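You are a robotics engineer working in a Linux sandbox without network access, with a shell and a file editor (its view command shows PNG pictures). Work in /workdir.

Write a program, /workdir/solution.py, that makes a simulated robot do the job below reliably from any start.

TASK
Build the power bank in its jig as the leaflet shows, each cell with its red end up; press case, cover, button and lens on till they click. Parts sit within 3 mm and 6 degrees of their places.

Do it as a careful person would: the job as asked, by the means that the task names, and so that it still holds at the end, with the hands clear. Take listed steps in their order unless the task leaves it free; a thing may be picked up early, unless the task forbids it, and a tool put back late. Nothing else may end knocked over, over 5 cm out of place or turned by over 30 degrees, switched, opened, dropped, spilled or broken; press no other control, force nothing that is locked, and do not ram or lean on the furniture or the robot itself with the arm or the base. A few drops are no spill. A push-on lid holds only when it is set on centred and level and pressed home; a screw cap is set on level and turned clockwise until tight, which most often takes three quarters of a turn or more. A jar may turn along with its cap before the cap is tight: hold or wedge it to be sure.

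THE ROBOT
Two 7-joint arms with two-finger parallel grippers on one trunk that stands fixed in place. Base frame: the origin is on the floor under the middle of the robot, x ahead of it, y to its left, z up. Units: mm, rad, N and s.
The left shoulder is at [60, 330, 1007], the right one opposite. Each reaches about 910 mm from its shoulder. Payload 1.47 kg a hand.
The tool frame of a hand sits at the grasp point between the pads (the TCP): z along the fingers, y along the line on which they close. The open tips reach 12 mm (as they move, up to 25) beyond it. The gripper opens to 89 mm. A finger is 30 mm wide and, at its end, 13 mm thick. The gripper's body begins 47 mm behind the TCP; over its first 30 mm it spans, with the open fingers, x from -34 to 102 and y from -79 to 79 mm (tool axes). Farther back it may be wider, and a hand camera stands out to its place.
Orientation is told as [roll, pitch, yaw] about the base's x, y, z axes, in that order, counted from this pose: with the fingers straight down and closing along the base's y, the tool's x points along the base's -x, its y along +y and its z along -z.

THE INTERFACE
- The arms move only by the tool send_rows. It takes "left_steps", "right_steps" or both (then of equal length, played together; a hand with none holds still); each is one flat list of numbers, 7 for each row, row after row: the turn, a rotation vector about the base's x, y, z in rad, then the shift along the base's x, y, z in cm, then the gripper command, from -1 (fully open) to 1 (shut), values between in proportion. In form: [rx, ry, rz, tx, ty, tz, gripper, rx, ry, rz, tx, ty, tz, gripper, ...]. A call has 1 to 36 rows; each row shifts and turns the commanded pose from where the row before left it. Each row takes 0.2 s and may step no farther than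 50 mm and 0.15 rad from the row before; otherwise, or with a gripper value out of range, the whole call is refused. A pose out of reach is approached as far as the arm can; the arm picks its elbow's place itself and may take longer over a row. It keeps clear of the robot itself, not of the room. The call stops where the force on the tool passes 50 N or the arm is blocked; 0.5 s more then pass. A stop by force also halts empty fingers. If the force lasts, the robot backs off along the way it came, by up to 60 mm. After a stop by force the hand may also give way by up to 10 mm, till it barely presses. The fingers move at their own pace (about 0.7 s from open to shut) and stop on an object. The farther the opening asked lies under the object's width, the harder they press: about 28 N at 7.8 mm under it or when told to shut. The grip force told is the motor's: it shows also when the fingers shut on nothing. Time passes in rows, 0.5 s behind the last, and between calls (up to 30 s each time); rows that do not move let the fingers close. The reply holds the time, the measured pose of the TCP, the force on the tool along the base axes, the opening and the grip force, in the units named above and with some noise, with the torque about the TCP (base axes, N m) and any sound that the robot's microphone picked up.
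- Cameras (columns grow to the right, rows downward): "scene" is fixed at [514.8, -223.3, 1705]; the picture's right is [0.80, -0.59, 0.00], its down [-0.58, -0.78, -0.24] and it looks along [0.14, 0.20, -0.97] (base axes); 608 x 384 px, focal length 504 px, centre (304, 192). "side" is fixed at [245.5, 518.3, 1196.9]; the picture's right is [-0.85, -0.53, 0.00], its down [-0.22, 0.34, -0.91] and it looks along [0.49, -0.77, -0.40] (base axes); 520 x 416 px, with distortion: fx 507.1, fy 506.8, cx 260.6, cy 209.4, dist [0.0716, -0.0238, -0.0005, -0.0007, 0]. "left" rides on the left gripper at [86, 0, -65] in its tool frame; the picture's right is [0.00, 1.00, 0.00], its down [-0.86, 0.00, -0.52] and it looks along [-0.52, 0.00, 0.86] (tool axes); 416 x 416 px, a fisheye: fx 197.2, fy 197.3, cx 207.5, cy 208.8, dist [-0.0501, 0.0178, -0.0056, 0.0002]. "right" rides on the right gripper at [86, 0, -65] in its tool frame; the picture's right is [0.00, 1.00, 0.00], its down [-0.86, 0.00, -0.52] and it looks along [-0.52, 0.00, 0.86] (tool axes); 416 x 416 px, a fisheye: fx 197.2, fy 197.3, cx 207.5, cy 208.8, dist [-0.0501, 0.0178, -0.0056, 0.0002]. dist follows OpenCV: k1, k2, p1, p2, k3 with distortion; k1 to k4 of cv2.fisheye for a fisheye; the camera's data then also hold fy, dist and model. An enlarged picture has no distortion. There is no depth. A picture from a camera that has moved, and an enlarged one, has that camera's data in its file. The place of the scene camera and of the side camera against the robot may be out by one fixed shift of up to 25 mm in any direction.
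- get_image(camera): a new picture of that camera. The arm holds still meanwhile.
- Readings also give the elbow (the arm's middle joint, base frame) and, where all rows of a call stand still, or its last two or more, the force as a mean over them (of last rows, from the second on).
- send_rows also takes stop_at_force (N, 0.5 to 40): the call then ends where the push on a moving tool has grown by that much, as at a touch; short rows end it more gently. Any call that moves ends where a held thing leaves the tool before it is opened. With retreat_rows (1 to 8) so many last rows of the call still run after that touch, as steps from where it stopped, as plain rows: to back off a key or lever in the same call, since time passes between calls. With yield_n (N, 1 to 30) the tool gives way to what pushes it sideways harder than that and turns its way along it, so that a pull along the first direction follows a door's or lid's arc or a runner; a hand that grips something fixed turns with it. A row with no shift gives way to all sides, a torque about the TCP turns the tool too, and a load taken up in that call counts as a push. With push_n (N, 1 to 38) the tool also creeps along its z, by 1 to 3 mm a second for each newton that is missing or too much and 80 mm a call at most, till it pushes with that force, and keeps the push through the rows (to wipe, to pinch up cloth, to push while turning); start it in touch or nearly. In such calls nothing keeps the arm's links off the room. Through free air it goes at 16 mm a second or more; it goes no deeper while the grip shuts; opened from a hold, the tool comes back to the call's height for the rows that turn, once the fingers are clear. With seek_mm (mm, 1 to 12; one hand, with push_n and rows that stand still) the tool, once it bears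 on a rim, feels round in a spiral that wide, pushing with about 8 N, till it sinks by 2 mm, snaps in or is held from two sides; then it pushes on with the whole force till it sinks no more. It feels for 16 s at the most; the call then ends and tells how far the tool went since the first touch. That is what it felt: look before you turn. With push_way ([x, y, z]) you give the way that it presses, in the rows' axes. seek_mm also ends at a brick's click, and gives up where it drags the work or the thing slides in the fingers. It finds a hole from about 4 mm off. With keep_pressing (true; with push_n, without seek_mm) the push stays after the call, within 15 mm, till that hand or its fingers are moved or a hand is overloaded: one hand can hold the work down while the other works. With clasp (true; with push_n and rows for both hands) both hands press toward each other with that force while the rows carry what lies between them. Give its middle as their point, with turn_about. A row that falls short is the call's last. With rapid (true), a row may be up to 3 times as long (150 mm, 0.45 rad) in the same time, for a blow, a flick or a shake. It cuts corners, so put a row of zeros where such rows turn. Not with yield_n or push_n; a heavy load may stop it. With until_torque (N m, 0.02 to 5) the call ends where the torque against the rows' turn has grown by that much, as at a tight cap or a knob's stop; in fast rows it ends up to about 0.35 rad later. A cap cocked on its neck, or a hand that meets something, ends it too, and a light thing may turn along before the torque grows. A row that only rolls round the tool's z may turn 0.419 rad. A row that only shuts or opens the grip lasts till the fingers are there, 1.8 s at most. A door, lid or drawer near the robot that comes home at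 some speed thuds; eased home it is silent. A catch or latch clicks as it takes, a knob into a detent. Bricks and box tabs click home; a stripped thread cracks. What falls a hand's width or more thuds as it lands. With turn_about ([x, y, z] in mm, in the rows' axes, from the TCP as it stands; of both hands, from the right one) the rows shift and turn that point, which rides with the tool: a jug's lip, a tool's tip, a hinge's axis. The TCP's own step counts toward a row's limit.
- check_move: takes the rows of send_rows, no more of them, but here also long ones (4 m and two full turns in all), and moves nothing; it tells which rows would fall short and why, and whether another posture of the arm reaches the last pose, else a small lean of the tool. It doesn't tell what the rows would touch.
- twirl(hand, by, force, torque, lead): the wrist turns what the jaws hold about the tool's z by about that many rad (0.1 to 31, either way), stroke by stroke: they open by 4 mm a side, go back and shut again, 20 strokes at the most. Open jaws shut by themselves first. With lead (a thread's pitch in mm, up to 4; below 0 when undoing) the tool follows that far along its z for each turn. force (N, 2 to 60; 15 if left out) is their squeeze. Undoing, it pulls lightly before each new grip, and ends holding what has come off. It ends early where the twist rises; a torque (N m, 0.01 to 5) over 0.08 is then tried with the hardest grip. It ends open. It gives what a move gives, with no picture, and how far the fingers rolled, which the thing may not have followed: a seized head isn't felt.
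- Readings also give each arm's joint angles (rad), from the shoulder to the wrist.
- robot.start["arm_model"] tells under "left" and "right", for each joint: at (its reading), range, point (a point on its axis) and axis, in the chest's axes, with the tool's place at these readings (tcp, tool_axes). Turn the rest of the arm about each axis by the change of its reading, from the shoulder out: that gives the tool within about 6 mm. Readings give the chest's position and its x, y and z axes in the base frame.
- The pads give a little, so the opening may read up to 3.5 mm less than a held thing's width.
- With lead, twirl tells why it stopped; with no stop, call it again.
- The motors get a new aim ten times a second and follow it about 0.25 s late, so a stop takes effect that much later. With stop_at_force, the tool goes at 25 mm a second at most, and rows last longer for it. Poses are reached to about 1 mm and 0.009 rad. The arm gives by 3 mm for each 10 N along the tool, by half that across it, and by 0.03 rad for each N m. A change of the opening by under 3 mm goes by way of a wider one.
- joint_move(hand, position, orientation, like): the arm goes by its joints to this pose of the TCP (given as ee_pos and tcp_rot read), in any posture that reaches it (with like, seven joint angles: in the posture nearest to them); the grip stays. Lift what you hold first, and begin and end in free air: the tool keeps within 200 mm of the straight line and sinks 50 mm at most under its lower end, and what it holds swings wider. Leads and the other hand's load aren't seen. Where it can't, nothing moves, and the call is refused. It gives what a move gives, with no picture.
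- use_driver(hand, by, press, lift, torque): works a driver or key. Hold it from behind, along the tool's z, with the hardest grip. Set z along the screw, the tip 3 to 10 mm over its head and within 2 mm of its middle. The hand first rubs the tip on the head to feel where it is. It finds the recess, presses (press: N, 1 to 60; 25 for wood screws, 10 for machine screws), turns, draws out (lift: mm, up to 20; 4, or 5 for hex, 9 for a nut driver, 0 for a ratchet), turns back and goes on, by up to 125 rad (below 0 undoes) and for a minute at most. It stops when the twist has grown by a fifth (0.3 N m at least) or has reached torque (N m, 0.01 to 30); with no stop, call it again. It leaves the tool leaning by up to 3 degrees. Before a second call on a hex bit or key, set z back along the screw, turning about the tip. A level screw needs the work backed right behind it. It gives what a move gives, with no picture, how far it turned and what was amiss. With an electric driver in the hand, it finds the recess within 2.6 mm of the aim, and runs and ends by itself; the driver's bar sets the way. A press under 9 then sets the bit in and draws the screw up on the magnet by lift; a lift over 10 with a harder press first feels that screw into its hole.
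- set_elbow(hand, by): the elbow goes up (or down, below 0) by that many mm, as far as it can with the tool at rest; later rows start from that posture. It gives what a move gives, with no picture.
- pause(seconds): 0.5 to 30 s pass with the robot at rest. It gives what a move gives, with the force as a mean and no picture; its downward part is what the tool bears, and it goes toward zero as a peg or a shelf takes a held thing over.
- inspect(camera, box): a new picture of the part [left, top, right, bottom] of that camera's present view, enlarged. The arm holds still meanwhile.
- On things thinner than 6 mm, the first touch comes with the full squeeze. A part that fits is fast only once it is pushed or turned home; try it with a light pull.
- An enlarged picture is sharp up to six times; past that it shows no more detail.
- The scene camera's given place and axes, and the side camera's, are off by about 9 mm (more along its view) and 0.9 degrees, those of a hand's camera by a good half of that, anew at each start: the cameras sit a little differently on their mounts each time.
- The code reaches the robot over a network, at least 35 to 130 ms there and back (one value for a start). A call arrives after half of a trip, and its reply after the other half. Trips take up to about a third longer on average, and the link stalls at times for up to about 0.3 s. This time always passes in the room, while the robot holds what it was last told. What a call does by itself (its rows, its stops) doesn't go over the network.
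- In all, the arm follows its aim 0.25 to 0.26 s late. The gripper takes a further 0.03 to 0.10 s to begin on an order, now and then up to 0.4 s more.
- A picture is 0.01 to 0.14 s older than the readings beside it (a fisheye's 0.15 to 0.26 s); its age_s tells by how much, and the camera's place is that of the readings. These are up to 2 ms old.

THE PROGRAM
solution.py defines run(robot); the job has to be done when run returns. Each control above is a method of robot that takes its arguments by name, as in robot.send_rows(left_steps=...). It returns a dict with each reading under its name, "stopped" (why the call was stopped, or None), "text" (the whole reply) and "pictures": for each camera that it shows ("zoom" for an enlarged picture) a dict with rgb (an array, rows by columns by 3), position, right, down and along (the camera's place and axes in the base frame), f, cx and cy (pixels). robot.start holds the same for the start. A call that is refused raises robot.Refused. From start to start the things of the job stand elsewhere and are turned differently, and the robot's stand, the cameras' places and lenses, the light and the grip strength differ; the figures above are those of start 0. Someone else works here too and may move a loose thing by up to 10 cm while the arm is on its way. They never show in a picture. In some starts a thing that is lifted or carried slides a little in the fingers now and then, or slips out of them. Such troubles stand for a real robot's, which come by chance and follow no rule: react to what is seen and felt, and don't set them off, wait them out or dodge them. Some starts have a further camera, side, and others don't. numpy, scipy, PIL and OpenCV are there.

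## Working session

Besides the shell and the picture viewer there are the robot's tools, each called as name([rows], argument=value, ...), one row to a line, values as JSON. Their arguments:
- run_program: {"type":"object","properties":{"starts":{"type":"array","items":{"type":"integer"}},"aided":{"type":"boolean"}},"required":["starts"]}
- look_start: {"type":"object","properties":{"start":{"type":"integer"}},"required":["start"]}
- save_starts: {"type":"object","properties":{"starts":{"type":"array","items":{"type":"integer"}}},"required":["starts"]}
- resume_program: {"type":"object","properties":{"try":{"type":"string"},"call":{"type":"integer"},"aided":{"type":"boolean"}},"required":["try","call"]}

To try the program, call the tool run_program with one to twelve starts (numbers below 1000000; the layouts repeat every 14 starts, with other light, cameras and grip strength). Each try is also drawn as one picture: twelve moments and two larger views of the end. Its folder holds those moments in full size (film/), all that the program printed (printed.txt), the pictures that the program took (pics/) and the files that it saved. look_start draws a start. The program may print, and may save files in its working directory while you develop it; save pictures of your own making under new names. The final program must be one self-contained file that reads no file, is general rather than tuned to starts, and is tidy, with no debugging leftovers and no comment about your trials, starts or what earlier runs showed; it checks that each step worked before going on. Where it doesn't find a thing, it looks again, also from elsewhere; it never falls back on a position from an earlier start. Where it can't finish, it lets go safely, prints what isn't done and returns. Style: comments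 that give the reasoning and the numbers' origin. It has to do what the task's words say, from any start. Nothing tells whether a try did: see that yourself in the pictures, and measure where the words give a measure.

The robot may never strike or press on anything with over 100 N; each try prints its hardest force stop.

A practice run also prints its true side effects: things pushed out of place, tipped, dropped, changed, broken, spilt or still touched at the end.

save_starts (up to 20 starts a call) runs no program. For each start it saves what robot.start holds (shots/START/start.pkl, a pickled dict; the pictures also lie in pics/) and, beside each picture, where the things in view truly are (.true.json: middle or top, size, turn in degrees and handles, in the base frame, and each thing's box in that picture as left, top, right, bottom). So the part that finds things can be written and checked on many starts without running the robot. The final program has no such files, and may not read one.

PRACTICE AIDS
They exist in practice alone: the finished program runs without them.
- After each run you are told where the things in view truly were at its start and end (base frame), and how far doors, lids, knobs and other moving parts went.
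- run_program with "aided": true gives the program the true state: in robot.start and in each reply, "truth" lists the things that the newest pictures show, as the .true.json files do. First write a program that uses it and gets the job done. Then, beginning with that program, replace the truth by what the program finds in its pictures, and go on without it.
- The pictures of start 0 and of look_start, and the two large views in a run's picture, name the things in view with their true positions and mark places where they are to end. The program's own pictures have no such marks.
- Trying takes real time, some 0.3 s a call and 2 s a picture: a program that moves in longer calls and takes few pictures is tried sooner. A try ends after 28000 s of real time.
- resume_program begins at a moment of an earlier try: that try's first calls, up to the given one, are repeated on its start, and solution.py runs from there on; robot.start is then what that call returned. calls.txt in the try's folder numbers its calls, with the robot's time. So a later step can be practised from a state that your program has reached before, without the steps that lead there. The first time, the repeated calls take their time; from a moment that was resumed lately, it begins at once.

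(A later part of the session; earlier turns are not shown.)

```bash
cd /workdir && ls && cat build.sh && wc -l src/*.py
```

```text
build.sh
bx.sh
cal0.py
cal1.py
cal_s0.pkl
clean_036.py
d1.py
d10.py
d11.py
d12.py
d13.py
d14.py
d15.py
d16.py
d17.py
d2.py
d3.py
d4.py
d5.py
d6.py
d7.py
d8.py
d9.py
dev0.py
drop1.py
drop2.py
e1.py
e10.py
e11.py
e12.py
e13.py
e14.py
e2.py
e3.py
e4.py
e5.py
e6.py
e7.py
e8.py
e9.py
ed.py
exp.py
flake.py
fo.py
harness.py
lay.py
lg.sh
lib.py
m1.py
mont.py
ortho.py
pics
refit.py
runs
shots
solution.py
src
src_027
src_030
src_035
src_036
st.py
start0
sv.py
t1.py
t10.py
t11.py
t12.py
t13.py
t14.py
t15.py
t16.py
t17.py
t18.py
t19.py
t2.py
t20.py
t21.py
t22.py
t23.py
t24.py
t25.py
t26.py
t27.py
t3.py
t30.py
t31.py
t32.py
t33.py
t34.py
t35.py
t36.py
t37.py
t38.py
t4.py
t40.py
t41.py
t42.py
t43.py
t44.py
t45.py
t46.py
t5.py
t6.py
t7.py
t8.py
t9.py
vt.py
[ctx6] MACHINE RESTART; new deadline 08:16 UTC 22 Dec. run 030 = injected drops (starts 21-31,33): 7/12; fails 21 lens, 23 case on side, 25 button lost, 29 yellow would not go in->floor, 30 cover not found
[ctx7] run 031/032: backs plain (blue, red, board), black back = pockets; FLAT_CASE righting works. d16.py = forced flips inside the real job
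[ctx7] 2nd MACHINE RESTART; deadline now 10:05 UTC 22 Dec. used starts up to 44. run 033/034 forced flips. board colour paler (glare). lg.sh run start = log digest
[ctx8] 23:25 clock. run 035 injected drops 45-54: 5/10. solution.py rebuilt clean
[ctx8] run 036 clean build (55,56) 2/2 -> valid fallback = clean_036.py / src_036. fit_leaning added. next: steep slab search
#!/bin/bash
# build.sh            -> clean solution.py (DEV lines stripped)
# build.sh dev        -> whole job with the dev harness
# build.sh file [pkl] -> library + harness + file (+ STATE blob)
cd /workdir
cat src/*.py | grep -v '# DEV$' > lib.py
if [ -z "$1" ]; then cp lib.py solution.py
elif [ "$1" = dev ]; then cat src/*.py harness.py > solution.py
else cat src/*.py harness.py "$1" > solution.py; fi
if [ -n "$2" ]; then echo "STATE = '$(base64 -w0 $2)'" >> solution.py; fi
python3 -c "import ast;ast.parse(open('solution.py').read());ast.parse(open('lib.py').read())"
    88 src/00_head.py
   150 src/10_parts.py
   380 src/20_vision.py
   177 src/25_gripper.py
   193 src/30_arm.py
   374 src/40_bench.py
   299 src/50_handling.py
   176 src/60_job.py
  1837 total
```

```bash
cd /workdir && cat src/00_head.py src/10_parts.py
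```

```text
"""Builds the eight-cell power bank in its jig.

Lengths are in mm and angles in degrees unless a name says otherwise. A pose is a 4x4 matrix.
A part's frame sits in the middle of its top face, x along its length, z up.
"""
import functools
import itertools
import re

import cv2
import numpy as np
from scipy import fft, ndimage
from scipy.optimize import least_squares
from scipy.spatial.transform import Rotation


class Failure(Exception):
    """A step can't be done."""


class Miss(Failure):
    """An attempt went wrong; another may succeed."""


# ------------------------------------------------------------------------------------ geometry

def pose(position=(0, 0, 0), axes=np.eye(3)):
    T = np.eye(4)
    T[:3, :3], T[:3, 3] = axes, position
    return T


def shift(x=0.0, y=0.0, z=0.0):
    return pose((x, y, z))


def turn(axis, degrees):
    return pose(axes=Rotation.from_euler(axis, degrees, degrees=True).as_matrix())


def nudge(six):
    """The pose for three shifts and a rotation vector (rad)."""
    return pose(six[:3], Rotation.from_rotvec(six[3:]).as_matrix())


def six_of(T):
    return np.r_[T[:3, 3], Rotation.from_matrix(T[:3, :3]).as_rotvec()]


def inverse(T):
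    return pose(-T[:3, :3].T @ T[:3, 3], T[:3, :3].T)


def carry(T, points):
    return np.asarray(points) @ T[:3, :3].T + T[:3, 3]


def yaw_of(T):
    return np.degrees(np.arctan2(T[1, 0] - T[0, 1], T[0, 0] + T[1, 1]))


def tilt_of(T):
    return np.degrees(np.arccos(min(1.0, abs(T[2, 2]))))


def level(x, y, z, yaw=0.0):
    return shift(x, y, z) @ turn('z', yaw)


def wrap(degrees, period=360.0):
    return (degrees + period / 2) % period - period / 2


def norm(v, axis=-1):
    return np.linalg.norm(v, axis=axis)


def unit(v):
    return v / np.maximum(np.linalg.norm(v, axis=-1, keepdims=True), 1e-9)


def gap(A, B):
    return norm(A[:3, 3] - B[:3, 3])


def corners(low, high):
    return np.array(list(itertools.product(*zip(low, high))), float)


# --------------------------------------------------------------------------------------- parts
# Sizes and colours are those of the product's parts, measured in enlarged hand-camera pictures.

MAT, METAL, DARK = (178, 125, 125), (225, 220, 205), (62, 60, 55)
PITCH = 21.5
CELL_PLACES = [(x * PITCH, y * PITCH) for y in (0.5, -0.5) for x in (-1.5, -0.5, 0.5, 1.5)]
PORTS, BUTTON_PLACE, LENS_PLACE = [(-33, -10), (-12, -10)], (12, -10), (33, 0)


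class Patch:
    """A rounded rectangle on a part's top face: a mark of that colour, or a hole if it has none.

    z is the height of its edge over the face. Only a sharp patch serves for exact measuring.
    """

    def __init__(self, at, size, corner=None, colour=None, z=0.0, sharp=True):
        self.at, self.half = np.array(at, float), np.ones(2) * size / 2
        self.corner = min(self.half) if corner is None else corner
        self.colour, self.z, self.sharp = colour, z, sharp

    def distance(self, xy):
        q = abs(xy - self.at) - self.half + self.corner
        return norm(np.maximum(q, 0)) + np.minimum(q.max(-1), 0) - self.corner

    def rim(self):
        """Points on the edge, 1.5 mm apart, and the outward normals there."""
        core = self.half - self.corner
        arc = max(1, round(self.corner * np.pi / 2 / 1.2))
        points, normals = [], []
        for quarter in range(4):
            for angle in (quarter + (np.arange(arc) + 0.5) / arc) * np.pi / 2:
                normals.append(np.array([np.cos(angle), np.sin(angle)]))
                points.append(np.sign(normals[-1]) * core + self.corner * normals[-1])
            out = np.array([(1, 0), (0, 1), (-1, 0), (0, -1)][quarter], float)
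            reach = core @ abs(out[::-1])
            for along in np.linspace(-reach, reach, int(reach / 0.75) + 2)[1:-1]:
                normals.append(out)
                points.append(out * self.half + along * out[::-1])
        return np.c_[self.at + points, np.full(len(points), self.z)], np.c_[normals, np.zeros(len(points))]


class Shape:
    """A part as the cameras see it: a block with marks and holes, the same after `period` degrees.

    face: the size of the coloured face, where a rim in the walls' colour lies round it.
    foot: how far under the face the colour ends where a wall faces the camera; None leaves such edges out.
    depth: of its holes. funnel: width and depth of the chamfer round them. rise: how far pins or ports stand over the face.
    tall: how far the part reaches under its face, where that is more than the block that is drawn.
    """

    def __init__(self, name, size, corner, colour, patches=(), period=180, face=None, foot=None, wall=None,
                 depth=None, rise=0.0, funnel=None, tall=None):
        self.name, self.size, self.colour, self.period = name, np.array(size, float), colour, period
        self.height, self.patches, self.foot, self.rise, self.funnel = size[2], list(patches), foot, rise, funnel
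        self.depth, self.round = self.height if depth is None else depth, corner is None
        self.wall = 0.75 * np.array(colour) if wall is None else wall
        self.body = Patch((0, 0), size[:2], corner)
        self.box = corners((*-self.body.half, -(tall or self.height)), (*self.body.half, rise))
        self.outline = self.body if face is None else Patch((0, 0), face)
        points, normals, outer = [], [], []
        for patch in [self.outline] + [p for p in self.patches if p.sharp]:
            rim, out = patch.rim()
            free = np.ones(len(rim), bool)
            for other in self.patches:
                if other is not patch:
                    free &= other.distance(rim[:, :2]) > 0.8
            points.append(rim[free])
            normals.append(out[free] * (1 if patch is self.outline else -1))  # away from the face
            outer += [patch is self.outline] * free.sum()
        self.points, self.normals, self.outer = np.vstack(points), np.vstack(normals), np.array(outer)
        self.face = self.points - 0.9 * self.normals

    def paint(self, xy, slope):
        """The colours met by rays that cross the top plane at xy and run on by `slope` a mm of depth,
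        and how far each ray passes outside the part."""
        outside = np.min([self.body.distance(xy + slope * depth)
                          for depth in np.linspace(0, self.height, 2 + int(self.height / 8))], axis=0)
        on_face = self.outline.distance(xy) < 0
        rgb = np.where(on_face[..., None], self.colour, np.where(outside[..., None] < 0, self.wall, MAT))
        for patch in self.patches:
            inside = patch.distance(xy) < 0
            if patch.colour is None:
                rgb[inside] = 0.7 * np.array(self.wall)
                rgb[inside & (patch.distance(xy + slope * self.depth) < 0)] = 0.55 * np.array(MAT)
            else:
                rgb[inside] = patch.colour
        return rgb, outside


def contacts(diameter):
    strips = [Patch((0, y * PITCH), (3 * PITCH, 4), 0, METAL, sharp=False) for y in (-0.5, 0.5)]
    return strips + [Patch(at, diameter, colour=METAL, z=0.2) for at in CELL_PLACES]


def cover_holes(side):
    """As seen from above (1) or from below (-1)."""
    slots = [Patch((x, side * (y - 0.3)), (14.5, 7.6), 0.5) for x, y in PORTS]
    return slots + [Patch(np.multiply(BUTTON_PLACE, (1, side)), 8.7), Patch(LENS_PLACE, 12.7)]


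PIN_HOLES = [Patch((x, 0), 4.85) for x in (-PITCH, PITCH)]
POCKETS = [Patch(at, 20.9) for at in CELL_PLACES]
BLUE = Shape('blue contact plate', (87.3, 44.3, 1.6), 2.5, (65, 95, 175), contacts(11.8), foot=0.5)
GREY = Shape('grey cell spacer', (87.9, 45.3, 22), 2.5, (160, 155, 145), POCKETS, funnel=(1.17, 1.85))
BLACK = Shape('black cell spacer', (88.4, 45.4, 11), 2, DARK, [Patch(at, 10.8) for at in CELL_PLACES], depth=3, rise=9)
RED = Shape('red contact plate', (85.8, 42.9, 1.6), 2.5, (215, 58, 48), contacts(8.8) + PIN_HOLES, foot=0.2)
YELLOW = Shape('insulating plate', (85.8, 43, 1.6), 2.5, (222, 192, 100), PIN_HOLES, foot=0.2)
BOARD = Shape('power board', (85.8, 43, 1.6), 2.5, (85, 136, 94), period=360, foot=0.2, rise=7.5, patches=PIN_HOLES + [
    *(Patch(at, (14, 7), 0, (200, 200, 210), sharp=False) for at in PORTS),
    Patch(LENS_PLACE, 6, colour=METAL, sharp=False),
    *(Patch(at, size, 0, DARK, sharp=False)
      for at, size in (((-31, 12), 10), ((-9, 11), 10), ((9, 11), (7, 9)), (BUTTON_PLACE, 6)))])
CASE = Shape('orange case', (95.7, 52.8, 74), 4.5, (225, 95, 35), [Patch((0, 0), (89.5, 46.5), 1.5)], wall=(200, 72, 22))
COVER = Shape('top cover', (95.9, 52.7, 6), 4.5, DARK, period=360, depth=2,
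              patches=cover_holes(1) + [Patch((-12, 11), (56, 6), 0, (125, 122, 112), sharp=False)])
CELL = Shape('cell', (18.3, 18.3, 0), None, (225, 70, 55), [Patch((0, 0), 7.6, colour=METAL)], period=1,
             face=14.36, foot=0, wall=(25, 130, 110), tall=65)
BUTTON = Shape('button', (12.6, 12.6, 5), None, (240, 228, 210), period=1, foot=4.8, tall=8)
LENS = Shape('lens', (18, 18, 0), None, (245, 228, 175), period=1, face=14.5, foot=0, wall=(200, 190, 175), tall=8)
JIG = Shape('jig', (123.5, 80.5, 8), 6, (185, 135, 80), foot=8.5, patches=[
    Patch((0, 0), (104, 60), 2, DARK, sharp=False), *(Patch((x, 0), 6.5, colour=METAL, z=0.2) for x in (-56, 56))])
COLLAR = Shape('cell holder', (29, 29, 18), None, DARK)
RACK = Shape('cell rack', (186, 86, 4), 5, DARK)
BRACKETS = Shape('jig brackets', (109, 66, 20), 0, DARK)

# How parts look that have fallen over. A lying cell's frame is in its middle, with x toward the red end.
ROD = Shape('cell', (65, 18.3, 9.15), 0, CELL.wall, period=360, rise=9.15)
FLAT_CASE = Shape('orange case', (95.7, 74, 52.8), 1, CASE.colour, wall=CASE.wall)
BACKS = {
    BLUE: Shape(BLUE.name, BLUE.size, 2.5, BLUE.colour, foot=0.5),
    BLACK: Shape(BLACK.name, BLACK.size, 2, DARK, POCKETS, funnel=GREY.funnel, depth=30, tall=20),
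    RED: Shape(RED.name, RED.size, 2.5, RED.colour, PIN_HOLES, foot=0.2),
    BOARD: Shape(BOARD.name, BOARD.size, 2.5, BOARD.colour, PIN_HOLES, foot=0.2, tall=9),
    COVER: Shape(COVER.name, (95.9, 52.7, 2), 4.5, DARK, cover_holes(-1), period=360, rise=4),
    BUTTON: Shape(BUTTON.name, BUTTON.size, None, BUTTON.colour, [Patch((0, 0), 8, colour=METAL, z=3)], 1, foot=4.8, rise=3),
    LENS: Shape(LENS.name, (18, 18, 5), None, LENS.wall, [Patch((0, 0), 12, colour=METAL, z=3)], 1, foot=4.8, rise=3)}
FALLEN = {CASE: FLAT_CASE, **BACKS}
# A part that stands on an edge, or leans steeply, is taken as a plain slab with its frame in its middle.
ON_EDGE = {kind: Shape(kind.name, (*kind.size[:2], thick / 2), 0, kind.colour, rise=thick / 2) for kind, thick in (
    *((kind, kind.height) for kind in (BLUE, GREY, BLACK, RED, YELLOW, BOARD, COVER)), (BUTTON, 8), (LENS, 8))}
# A stem's radius, and a depth of shade that no top has there; the lens's dome is a little shaded.
STEMS = {BUTTON: (4.0, 0.08), LENS: (5.8, 0.22)}

# How high each top lies over the mat at the start. Plates lie on 7 mm ribs, on the mat, or askew on both.
LIES = {JIG: 8.0, BLUE: 7.0, GREY: 22.0, CELL: 68.5, BLACK: 11.0, RED: 7.0, YELLOW: 7.0, BOARD: 5.0, CASE: 73.8,
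        COVER: 6.0, BUTTON: 7.5, LENS: 8.3}
PLATES = (BLUE, RED, YELLOW, BOARD)
CELL_TOPS = (65, 68.5, 72, 78.6, 84, 92, 100)  # an upright cell may stand on the mat, the rack, the jig or the spacer
```

```bash
cd /workdir && cat src/20_vision.py
```

```text
# -------------------------------------------------------------------------------------- vision

def tones(rgb):
    """Two colour ratios and the brightness, as logarithms: a shadow changes only the last.
    The 15 counts keep the grain of black pixels out of the ratios."""
    log = np.log(np.asarray(rgb, np.float32) + 15)
    return np.stack([log[..., 0] - log[..., 1], log[..., 2] - log[..., 1], log.mean(-1)], -1)


def likeness(tone, wanted, spread, light):
    """1 for the wanted tone, falling off with `spread` in colour and `light` in brightness.
    Strong colours pale in a shadow, so they get more room."""
    spread = spread * (1 + 1.2 * norm(wanted[:2]))
    off = (tone - wanted) / (spread, spread, light)
    return np.exp(-0.5 * (off ** 2).sum(-1))


def in_sight(eye, points, blocks):
    """Which of the points no block hides from the eye. A block is (pose, low corner, high corner)."""
    seen = np.ones(np.shape(points)[:-1], bool)
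    for T, low, high in blocks:
        start = carry(inverse(T), eye)
        rays = (points - eye) @ T[:3, :3] + 1e-9
        a, b = (low - 1.0 - start) / rays, (high + 1.0 - start) / rays
        seen &= np.maximum(np.minimum(a, b).max(-1), 0.0) > np.minimum(np.maximum(a, b).min(-1), 1.0)
    return seen


class View:
    """An undistorted picture, its camera's pose, and the blocks that hide a part of it."""

    def __init__(self, picture, tool=None, opening=0.0):
        u, _, vt = np.linalg.svd(np.c_[picture['right'], picture['down'], picture['along']])
        self.camera = pose(picture['position'], u @ vt)
        self.rgb = picture['rgb'].astype(np.float32)
        self.f, self.centre = picture['f'], np.array([picture['cx'], picture['cy']])
        self.tool, self.gains = tool, np.ones(3, np.float32)
        self.blocks = self.fingers = [] if tool is None else [(tool, *box) for box in finger_boxes(opening)]

    def project(self, points):
        local = carry(inverse(self.camera), points)
        return local[..., :2] / np.maximum(local[..., 2:], 1.0) * self.f + self.centre

    def on_plane(self, pixels, z):
        rays = np.c_[(np.reshape(pixels, (-1, 2)) - self.centre) / self.f, np.ones(np.size(pixels) // 2)]
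        rays = rays @ self.camera[:3, :3].T
        return self.camera[:3, 3] + rays * (z - self.camera[2, 3]) / rays[:, 2:]

    def ground(self, z):
        """For each pixel, the point at that height which it looks at."""
        return self.on_plane(np.indices(self.rgb.shape[:2])[::-1].reshape(2, -1).T, z).reshape(self.rgb.shape)

    def tones(self):
        return tones(cv2.GaussianBlur(self.rgb, (0, 0), 0.7) * self.gains)

    def sample(self, image, points):
        """The values at these points of an image made from the picture."""
        return ndimage.map_coordinates(image, np.moveaxis(self.project(points), -1, 0)[::-1], order=1)

    def colours(self, pixels):
        """The colours at a 2-D array of pixels."""
        return self.gains * cv2.remap(self.rgb, pixels.astype(np.float32), None, cv2.INTER_LINEAR,
                                      borderMode=cv2.BORDER_REPLICATE)

    def sees(self, points):
        pixels = self.project(points)
        inside = ((pixels > 3) & (pixels < np.array(self.rgb.shape[1::-1]) - 4)).all(-1)
        return inside & in_sight(self.camera[:3, 3], points, self.blocks)


def grid(half_x, half_y, step):
    nx, ny = int(half_x / step), int(half_y / step)
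    return step * np.stack(np.meshgrid(np.arange(-nx, nx + 1), np.arange(-ny, ny + 1), indexing='ij'), -1)


def grain(tone):
    """Which way the edges in a picture run, whatever their sign and nearly whatever their strength."""
    x, y = np.gradient(tone, axis=(0, 1))
    xx, yy, xy = (x * x).sum(-1), (y * y).sum(-1), (x * y).sum(-1)
    return np.dstack([xx - yy, 2 * xy]) / (xx + yy + 0.03 ** 2)[..., None]


def match(view, shape, plane, reach, yaws, cluttered):
    """Compares the picture with the part as it would look on the mat, its top in that plane and within
    `reach` of the plane's origin. Gives the places tried, and their scores (1 at most) for each yaw.
    `cluttered`: it may lie on other things, so that edges of any colour count for half of the score."""
    step = 1.0 if shape.round else 3.0 if shape is CASE else 2.0
    margin = 0.0 if shape is CELL else 4.0  # a cell's end is seldom seen against the mat
    eye = carry(inverse(plane), view.camera[:3, 3])
    aside, above = -eye[:2], max(eye[2], 20.0)
    radius = norm(shape.size[:2]) / 2
    stamp = grid(*(np.maximum(radius, (radius * above + abs(aside) * shape.height) / (above + shape.height)) + margin), step)
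    slope = (stamp + aside) / above
    pad = np.array(stamp.shape[:2]) // 2
    area = grid(*((int(reach / step) + pad + 1.5) * step), step)
    points = carry(plane, np.dstack([area, np.zeros(area.shape[:2])]))
    weights = np.array([1, 1, 0.6], np.float32)  # brightness counts less, as shadows change it
    blur = 0.5 * step * view.f / norm(eye)
    sharp, view.rgb = view.rgb, cv2.GaussianBlur(view.rgb, (0, 0), max(blur, 0.3))
    seen = view.sees(points)[..., None].astype(np.float32)
    picture = tones(view.colours(view.project(points))) * weights
    view.rgb = sharp
    size = [fft.next_fast_len(n, True) for n in area.shape[:2]]
    inner = np.array(area.shape[:2]) - 2 * pad

    def spectrum(a):
        return fft.rfft2(a.astype(np.float32), size, axes=(0, 1))

    def correlate(product):
        return fft.irfft2(product, size, axes=(0, 1))[:inner[0], :inner[1]]

    seen_f, picture_f, grain_f = spectrum(seen), spectrum(picture * seen), spectrum(grain(picture) * seen)
    power_f = spectrum((picture ** 2).sum(-1, keepdims=True) * seen)
    scores = []
    for yaw in yaws:
        axes = turn('z', yaw)[:2, :2]
        rgb, outside = shape.paint(stamp @ axes, slope @ axes)
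        mask = (outside < margin)[..., None].astype(np.float32)
        model = tones(cv2.GaussianBlur(rgb.astype(np.float32), (0, 0), 0.6)) * weights
        edges = grain(model / 4) * mask
        model = (model - (model * mask).sum((0, 1)) / mask.sum()) * mask
        mask_f, model_f = spectrum(mask).conj(), spectrum(model).conj()
        count = np.maximum(correlate(seen_f * mask_f)[..., 0], 1)
        picture_sum, model_sum = correlate(picture_f * mask_f), correlate(seen_f * model_f)
        both = correlate((picture_f * model_f).sum(-1)) - (picture_sum * model_sum).sum(-1) / count
        spread = correlate(power_f * mask_f)[..., 0] - (picture_sum ** 2).sum(-1) / count
        # Unlike a plain correlation, this also asks for the right amount of contrast, and what is
        # out of sight earns nothing.
        score = 2 * both / (np.maximum(spread, 0) + (model ** 2).sum())
        if cluttered:
            score = (score + correlate((grain_f * spectrum(edges).conj()).sum(-1)) / norm(edges).sum()) / 2
        scores.append(score)
    return area[pad[0]:pad[0] + inner[0], pad[1]:pad[1] + inner[1]], np.array(scores)


def best_first(found):
    return sorted(found, key=lambda item: -item[0])


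def search(views, shape, plane, reach, yaws=None, count=1, cluttered=False):
    """The best `count` (score, pose) for the part in all the pictures. A tall part's looks change with its
    place in a picture, so a wide area is taken in tiles, over which its foot shifts by 10 mm at most."""
    yaws = np.arange(0, shape.period, 7.5) if yaws is None else yaws
    tiles = int(np.ceil(reach * (shape.height + 1) / (views[0].camera[2, 3] - plane[2, 3] + shape.height) / 10))
    found = []
    for offset in itertools.product(reach * ((2 * np.arange(tiles) + 1) / tiles - 1), repeat=2):
        tile = plane @ shift(*offset)
        places, scores = zip(*(match(view, shape, tile, reach / tiles, yaws, cluttered) for view in views))
        scores = np.mean(scores, axis=0)
        best = scores.max(0)
        found += [(best[i, j], tile @ level(*places[0][i, j], 0, yaws[scores[:, i, j].argmax()]))
                  for i, j in np.argwhere((best == ndimage.maximum_filter(best, 5)) & (best > 0.1))]
    kept = []
    for score, T in best_first(found):
        if len(kept) < count and all(gap(T, other) > 12 for _, other in kept):
            kept.append((score, T))
    return kept


def climb(views, shape, score, T):
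    """Tilts, raises and lowers a match for as long as that betters its score."""
    for size in (1.0, 1.0, 0.5):
        planes = [T @ shift(z=5 * z) @ turn('x', 16 * x) @ turn('y', 11 * y)
                  for x, y, z in size * np.array(list(itertools.product((0, -1, 1), repeat=3)))]
        found = [item for plane in planes for item in search(views, shape, plane, 6, (-4, 0, 4), cluttered=True)]
        score, T = best_first([(score, T)] + found)[0]
    return score, T


def find_edges(view, shape, T, span):
    """Looks across the part's edges, `span` mm either way, for where its colour ends. Gives the
    model points, the pixels found, the edges' normals in the picture (mm a pixel) and weights."""
    points, normals = shape.points.copy(), shape.normals
    eye = carry(inverse(T), view.camera[:3, 3])
    walled = shape.outer & (((eye - points) * normals).sum(1) > 0)
    points[walled, 2] = -(shape.foot or 0)
    seen = view.sees(carry(T, points + normals)) & view.sees(carry(T, points - normals))
    if shape.foot is None:
        seen &= ~walled
    if seen.sum() < 8:
        return None
    points, normals, walled = points[seen], normals[seen], walled[seen]
    pixels = view.project(carry(T, points))
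    along = unit(view.project(carry(T, points + 0.1 * np.cross(normals, (0, 0, 1)))) - pixels)
    across = along[:, ::-1] * (1, -1)
    across *= np.sign(((view.project(carry(T, points + 0.1 * normals)) - pixels) * across).sum(1))[:, None]
    scale = norm(eye - points) / view.f

    # The face's colour in this light, from those of its pixels that may be the part's.
    face = tones(view.colours(view.project(carry(T, shape.face[seen]))[None])[0])
    own = tones(shape.colour)
    fitting = likeness(face, own, 0.16, 0.9) > 0.3
    if fitting.mean() > 0.15:
        own = np.median(face[fitting], axis=0)

    side = 6  # half pixels on either side of an edge; the pictures blur by about one pixel
    steps = int(span / scale.mean() * 2) + 2 * side
    offsets = np.arange(-steps, steps + 1) / 2
    lines = pixels[:, None] + offsets[:, None] * across[:, None]
    rgb = sum(view.colours(lines + k * along[:, None]) for k in (-1, 0, 1)) / 3
    tone = tones(ndimage.uniform_filter1d(rgb, side - 1, axis=1))
    before, after = np.roll(tone, side // 2 + 1, 1), np.roll(tone, -side // 2 - 1, 1)
    # The jig's wall is much darker than its face, so there only the colour can tell where its foot is.
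    shaded = (walled & (shape is JIG))[:, None]
    light = np.where(shaded, 0.12, 0.6)
    contrast = np.hypot(norm((after - before)[..., :2]), light * (after - before)[..., 2])
    response = contrast * np.where(shaded, likeness(before, own, 0.12, 1.5), likeness(before, own, 0.12, 0.5))
    response *= np.exp(-0.5 * (offsets * scale[:, None] / (1.5 * span)) ** 2)
    peak = response[:, 2 * side:-2 * side].argmax(1) + 2 * side
    rows = np.arange(len(points))
    strength = response[rows, peak]
    for _ in range(2):  # the edge is where the colour is halfway between its two sides
        window = rgb[rows[:, None], peak[:, None] + np.arange(-side, side + 1)]
        first, step = window[:, :2].mean(1), window[:, -2:].mean(1) - window[:, :2].mean(1)
        share = ((window - first[:, None]) * step[:, None]).sum(-1) / ((step ** 2).sum(-1)[:, None] + 1e-6)
        exact = peak + side + 0.5 - np.clip(share, 0, 1).sum(1)
        peak = np.clip(np.round(exact).astype(int), side, 2 * steps - side)
    if shape.funnel:
        # A chamfer shows two edges, either of which may be the stronger; only together are they told apart.
        inner = view.project(carry(T, points + shape.funnel[0] * normals - (0, 0, shape.funnel[1])))
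        apart = 2 * np.maximum(((inner - pixels) * across).sum(1), 0)
        fall = -ndimage.gaussian_filter1d(tones(rgb)[..., 2], 1.0, axis=1, order=1)
        further = np.broadcast_arrays(rows[:, None], steps + 2 * offsets + apart[:, None])
        second = ndimage.map_coordinates(abs(fall), further, order=1)
        both = np.sqrt(np.maximum(fall, 0) * (second + 0.01)) * np.exp(-0.5 * (offsets * scale[:, None] / (1.5 * span)) ** 2)
        peak = both[:, 2 * side:-2 * side].argmax(1) + 2 * side
        window = both[rows[:, None], peak[:, None] + np.arange(-2, 3)] ** 2 + 1e-12
        hole = ~shape.outer[seen]
        exact[hole] = (peak + window @ np.arange(-2, 3) / window.sum(1))[hole]
        strength[hole] = 6 * both[rows, peak][hole]
    weight = np.clip((strength - 0.05) / 0.12, 0, 1) * np.where(walled, 0.6, 1)
    return points, pixels + (exact - steps)[:, None] / 2 * across, across * scale[:, None], weight


def fit(views, shape, guess, leeway, start=None):
    """Lays the part's edges on those in the pictures. `leeway` tells how far the pose may be from the
    guess: x, y, z (mm) and about x, y, z (degrees), in the part's frame.
    Gives the pose and the share of the edges in sight that were found where it puts them."""
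    # A seventh unknown is the part's size in the picture. For a small round part it is left free:
    # glare and blur change it by more than a millimetre of distance does.
    leeway = np.r_[leeway[:3], np.radians(leeway[3:]), 0.1 if shape.round else 1e-5]
    unknowns = np.r_[np.zeros(6) if start is None else six_of(inverse(guess) @ start), 0]
    span, quality = 2.0 if shape.round else 4.0, 0.0
    for width in (span, span, span / 2, 1.0, 1.0):
        edges = [(view, find_edges(view, shape, guess @ nudge(unknowns[:6]), width)) for view in views]
        edges = [(view, *found) for view, found in edges if found]
        if not edges:
            return guess, 0.0
        weight = np.concatenate([edge[4] for edge in edges])

        def misses(unknowns):
            T, scale = guess @ nudge(unknowns[:6]), (1 + unknowns[6], 1 + unknowns[6], 1)
            return np.concatenate([((view.project(carry(T, points * scale)) - pixels) * across).sum(1)
                                   for view, points, pixels, across, _ in edges])

        for _ in range(4):
            miss = misses(unknowns)
            slopes = np.stack([(misses(unknowns + 1e-4 * row) - miss) / 1e-4 for row in np.eye(7)], 1)
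            # Neighbouring points err alike: a picture counts as 30 readings good to 0.15 mm.
            trust = weight / (1 + (miss / (0.35 * width)) ** 2) ** 2 * 30 * len(edges) / len(miss) / 0.15 ** 2
            unknowns -= np.linalg.solve(slopes.T @ (slopes * trust[:, None]) + np.diag(leeway ** -2.0),
                                        slopes.T @ (trust * miss) + unknowns / leeway ** 2)
        pixel = np.concatenate([norm(edge[3]) for edge in edges])
        quality = np.mean((weight > 0.25) & (abs(misses(unknowns)) < np.maximum(0.5, 0.8 * pixel)))
        quality *= min(1.0, len(weight) / (0.35 * len(shape.points)))
    return guess @ nudge(unknowns[:6]), quality


def fit_leaning(views, shape, guess, leeway, least):
    """Like `fit`, but a cell may also lean. That shows only faintly in its red end, and counts from `least` degrees on."""
    if shape is CELL:
        T, quality = fit(views, shape, guess, (*leeway[:3], 15, 15, 0.1))
        if tilt_of(inverse(guess) @ T) > least:
            return T, quality
    return fit(views, shape, guess, leeway)


def stem_shows(views, T, radius, shade):
    """Whether a button or lens lies with its stem up, which has a ring of shade round it."""
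    angles, radii = np.radians(np.arange(0, 360, 20))[:, None], np.r_[0, radius + np.linspace(-1, 1, 9)]
    points = carry(T, np.dstack([radii * np.cos(angles), radii * np.sin(angles), 0 * radii * angles]))
    light = np.array([tones(view.colours(view.project(points)))[..., 2] for view in views])
    return np.median(light[..., 0] - light.min(-1)) > shade


def teal_map(view, floor):
    """1 where the picture has the cells' teal, -1 where it hasn't, and 0 where known things are in the way.
    Glare pales the teal but hardly changes its ratio of blue to green."""
    tone = view.tones()
    teal = np.clip((-0.2 - tone[..., 0]) / 0.35, 0, 1) * (abs(tone[..., 1] - tones(CELL.wall)[1]) < 0.17)
    return (2 * teal - 1) * view.sees(view.ground(floor))


def colour_maps(views, kind, floor):
    """Like `teal_map`, for any part's colours. Where the mat's plane has them from all sides they tell nothing:
    the rack, and the floor beyond the bench, are as dark as the black parts."""
    colours = {kind.colour} | {patch.colour for patch in kind.patches if patch.colour}
    alike = [np.max([likeness(view.tones(), tones(colour), 0.1, 0.6) for colour in colours], axis=0) for view in views]
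    maps = []
    for view, own in zip(views, alike):
        ground, sign = view.ground(floor), np.minimum(5 * own - 1, 1)
        bare = np.any([other.sees(ground) & (other.sample(image, ground) < 0.04) for other, image in zip(views, alike)], axis=0)
        maps.append(sign * bare * np.where(sign > 0, in_sight(view.camera[:3, 3], ground, view.fingers), view.sees(ground)))
    return maps


def likely_points(views, maps, spot):
    """Points in the space over the spot that have the wanted colour in the pictures."""
    points = spot + np.random.default_rng(0).uniform((-60, -60, 2), (60, 60, 120), (200000, 3))
    seen = np.array([view.sample(image, points) for view, image in zip(views, maps)])
    return points[(seen.min(0) > -0.2) & (seen.sum(0) > 1)]


def refine(scores, tries, spread, mirror=1):
    """Varies the best of many tries (six numbers each) by less and less, and gives the very best."""
    random = np.random.default_rng(0)
    for size in np.geomspace(spread, 0.3, 16):
        best = tries[np.argsort(-scores(tries))[:40]]
        tries = np.vstack([best, best * mirror, np.repeat(best, 15, axis=0) + random.normal(0, size, (600, 6))])
    return best[:1]


def find_rod(views, spot):
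    """Finds a cell at any slant near a spot on the mat: a teal rod with a white band 8 mm from its red end.
    Gives (score, middle, way to the red end)."""
    random, maps = np.random.default_rng(0), [teal_map(view, spot[2]) for view in views]
    rings = np.r_[-35, np.arange(-30, 21, 5), 24.5, 30, 35][:, None, None]
    angles = np.radians([-90, -65, -30, 0, 30, 65, 90])[:, None]
    radii = np.where(abs(angles) > 1.5, 10.6, 9.15)  # the outermost samples lie beside the rod
    wanted = np.where((abs(rings) > 32) | (rings == 24.5), -1.5, 1.0) * np.ones_like(radii)
    wanted = np.where(radii > 10, -2.0, wanted)[..., 0]

    def scores(rods):
        middles, ways, total = rods[:, None, None, :3], unit(rods[:, None, None, 3:]), 0
        for view, teal in zip(views, maps):
            side = unit(np.cross(ways, middles - view.camera[:3, 3]))
            points = middles + rings * ways + radii * (np.sin(angles) * side + np.cos(angles) * np.cross(ways, side))
            seen = view.sample(teal, points)
            # Any empty place has no teal where there should be none, so that alone earns nothing.
            total += (np.where(wanted > 0, seen, np.maximum(seen, 0)) * wanted).sum((1, 2))
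        return total / len(views) / wanted[wanted > 0].sum()

    points = likely_points(views, maps, spot)
    if len(points) < 20:
        return 0.0, spot, np.array([0, 0, 1.0])
    a, b = points[random.integers(len(points), size=(2, 3000))]
    best = refine(scores, np.c_[(a + b) / 2, 30 * unit(a - b + random.normal(0, 1, a.shape))], 5, (1, 1, 1, -1, -1, -1))
    return scores(best)[0], best[0, :3], unit(best[0, 3:])


def find_slab(views, kind, spot, free):
    """Finds a flat part at any slant near a spot on the mat, as the slab whose outline takes in the most of the
    part's colours and the least of others. Gives how much of that outline they fill, and the slab's pose.
    `free` tells which points are outside the known things."""
    maps, half = colour_maps(views, kind, spot[2]), ON_EDGE[kind].box.max(0)
    ticks = [(2 * np.arange(count) + 1) / count - 1 for count in np.maximum(half // 3.5, 4)]
    faces = [half * list(itertools.product(*ticks[:axis], (-1, 1), *ticks[axis + 1:])) for axis in range(3)]
    for face in faces if kind.round else ():  # from a square to a disc
        face[:, :2] *= 0.9 * abs(unit(face[:, :2])).max(1, keepdims=True)

    def poses(slabs):
        axes = Rotation.from_rotvec(slabs[:, 3:] / norm(half)).as_matrix()
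        return np.c_[slabs[:, :2], np.maximum(slabs[:, 2], spot[2] + abs(axes[:, 2]) @ half)], axes  # no part is in the mat

    def filled(slabs):
        (middles, axes), total, whole = poses(slabs), 0, 0
        for (view, image), (axis, face) in itertools.product(zip(views, maps), enumerate(faces)):
            area = abs((axes[:, :, axis] * unit(view.camera[:3, 3] - middles)).sum(1)) / half[axis]
            total += area * view.sample(image, middles[:, None] + face @ axes.transpose(0, 2, 1)).mean(1)
            whole += area
        return total, whole

    points = likely_points(views, maps, spot)
    points = points[free(points)]
    if len(points) < 5:
        return 0.0, shift(*spot)
    tries = np.c_[np.resize(points, (4000, 3)), Rotation.random(4000, random_state=0).as_rotvec() * norm(half)]
    best = refine(lambda slabs: filled(slabs)[0], tries, norm(half) / 5)
    return np.divide(*filled(best))[0], pose(*(part[0] for part in poses(best)))
```

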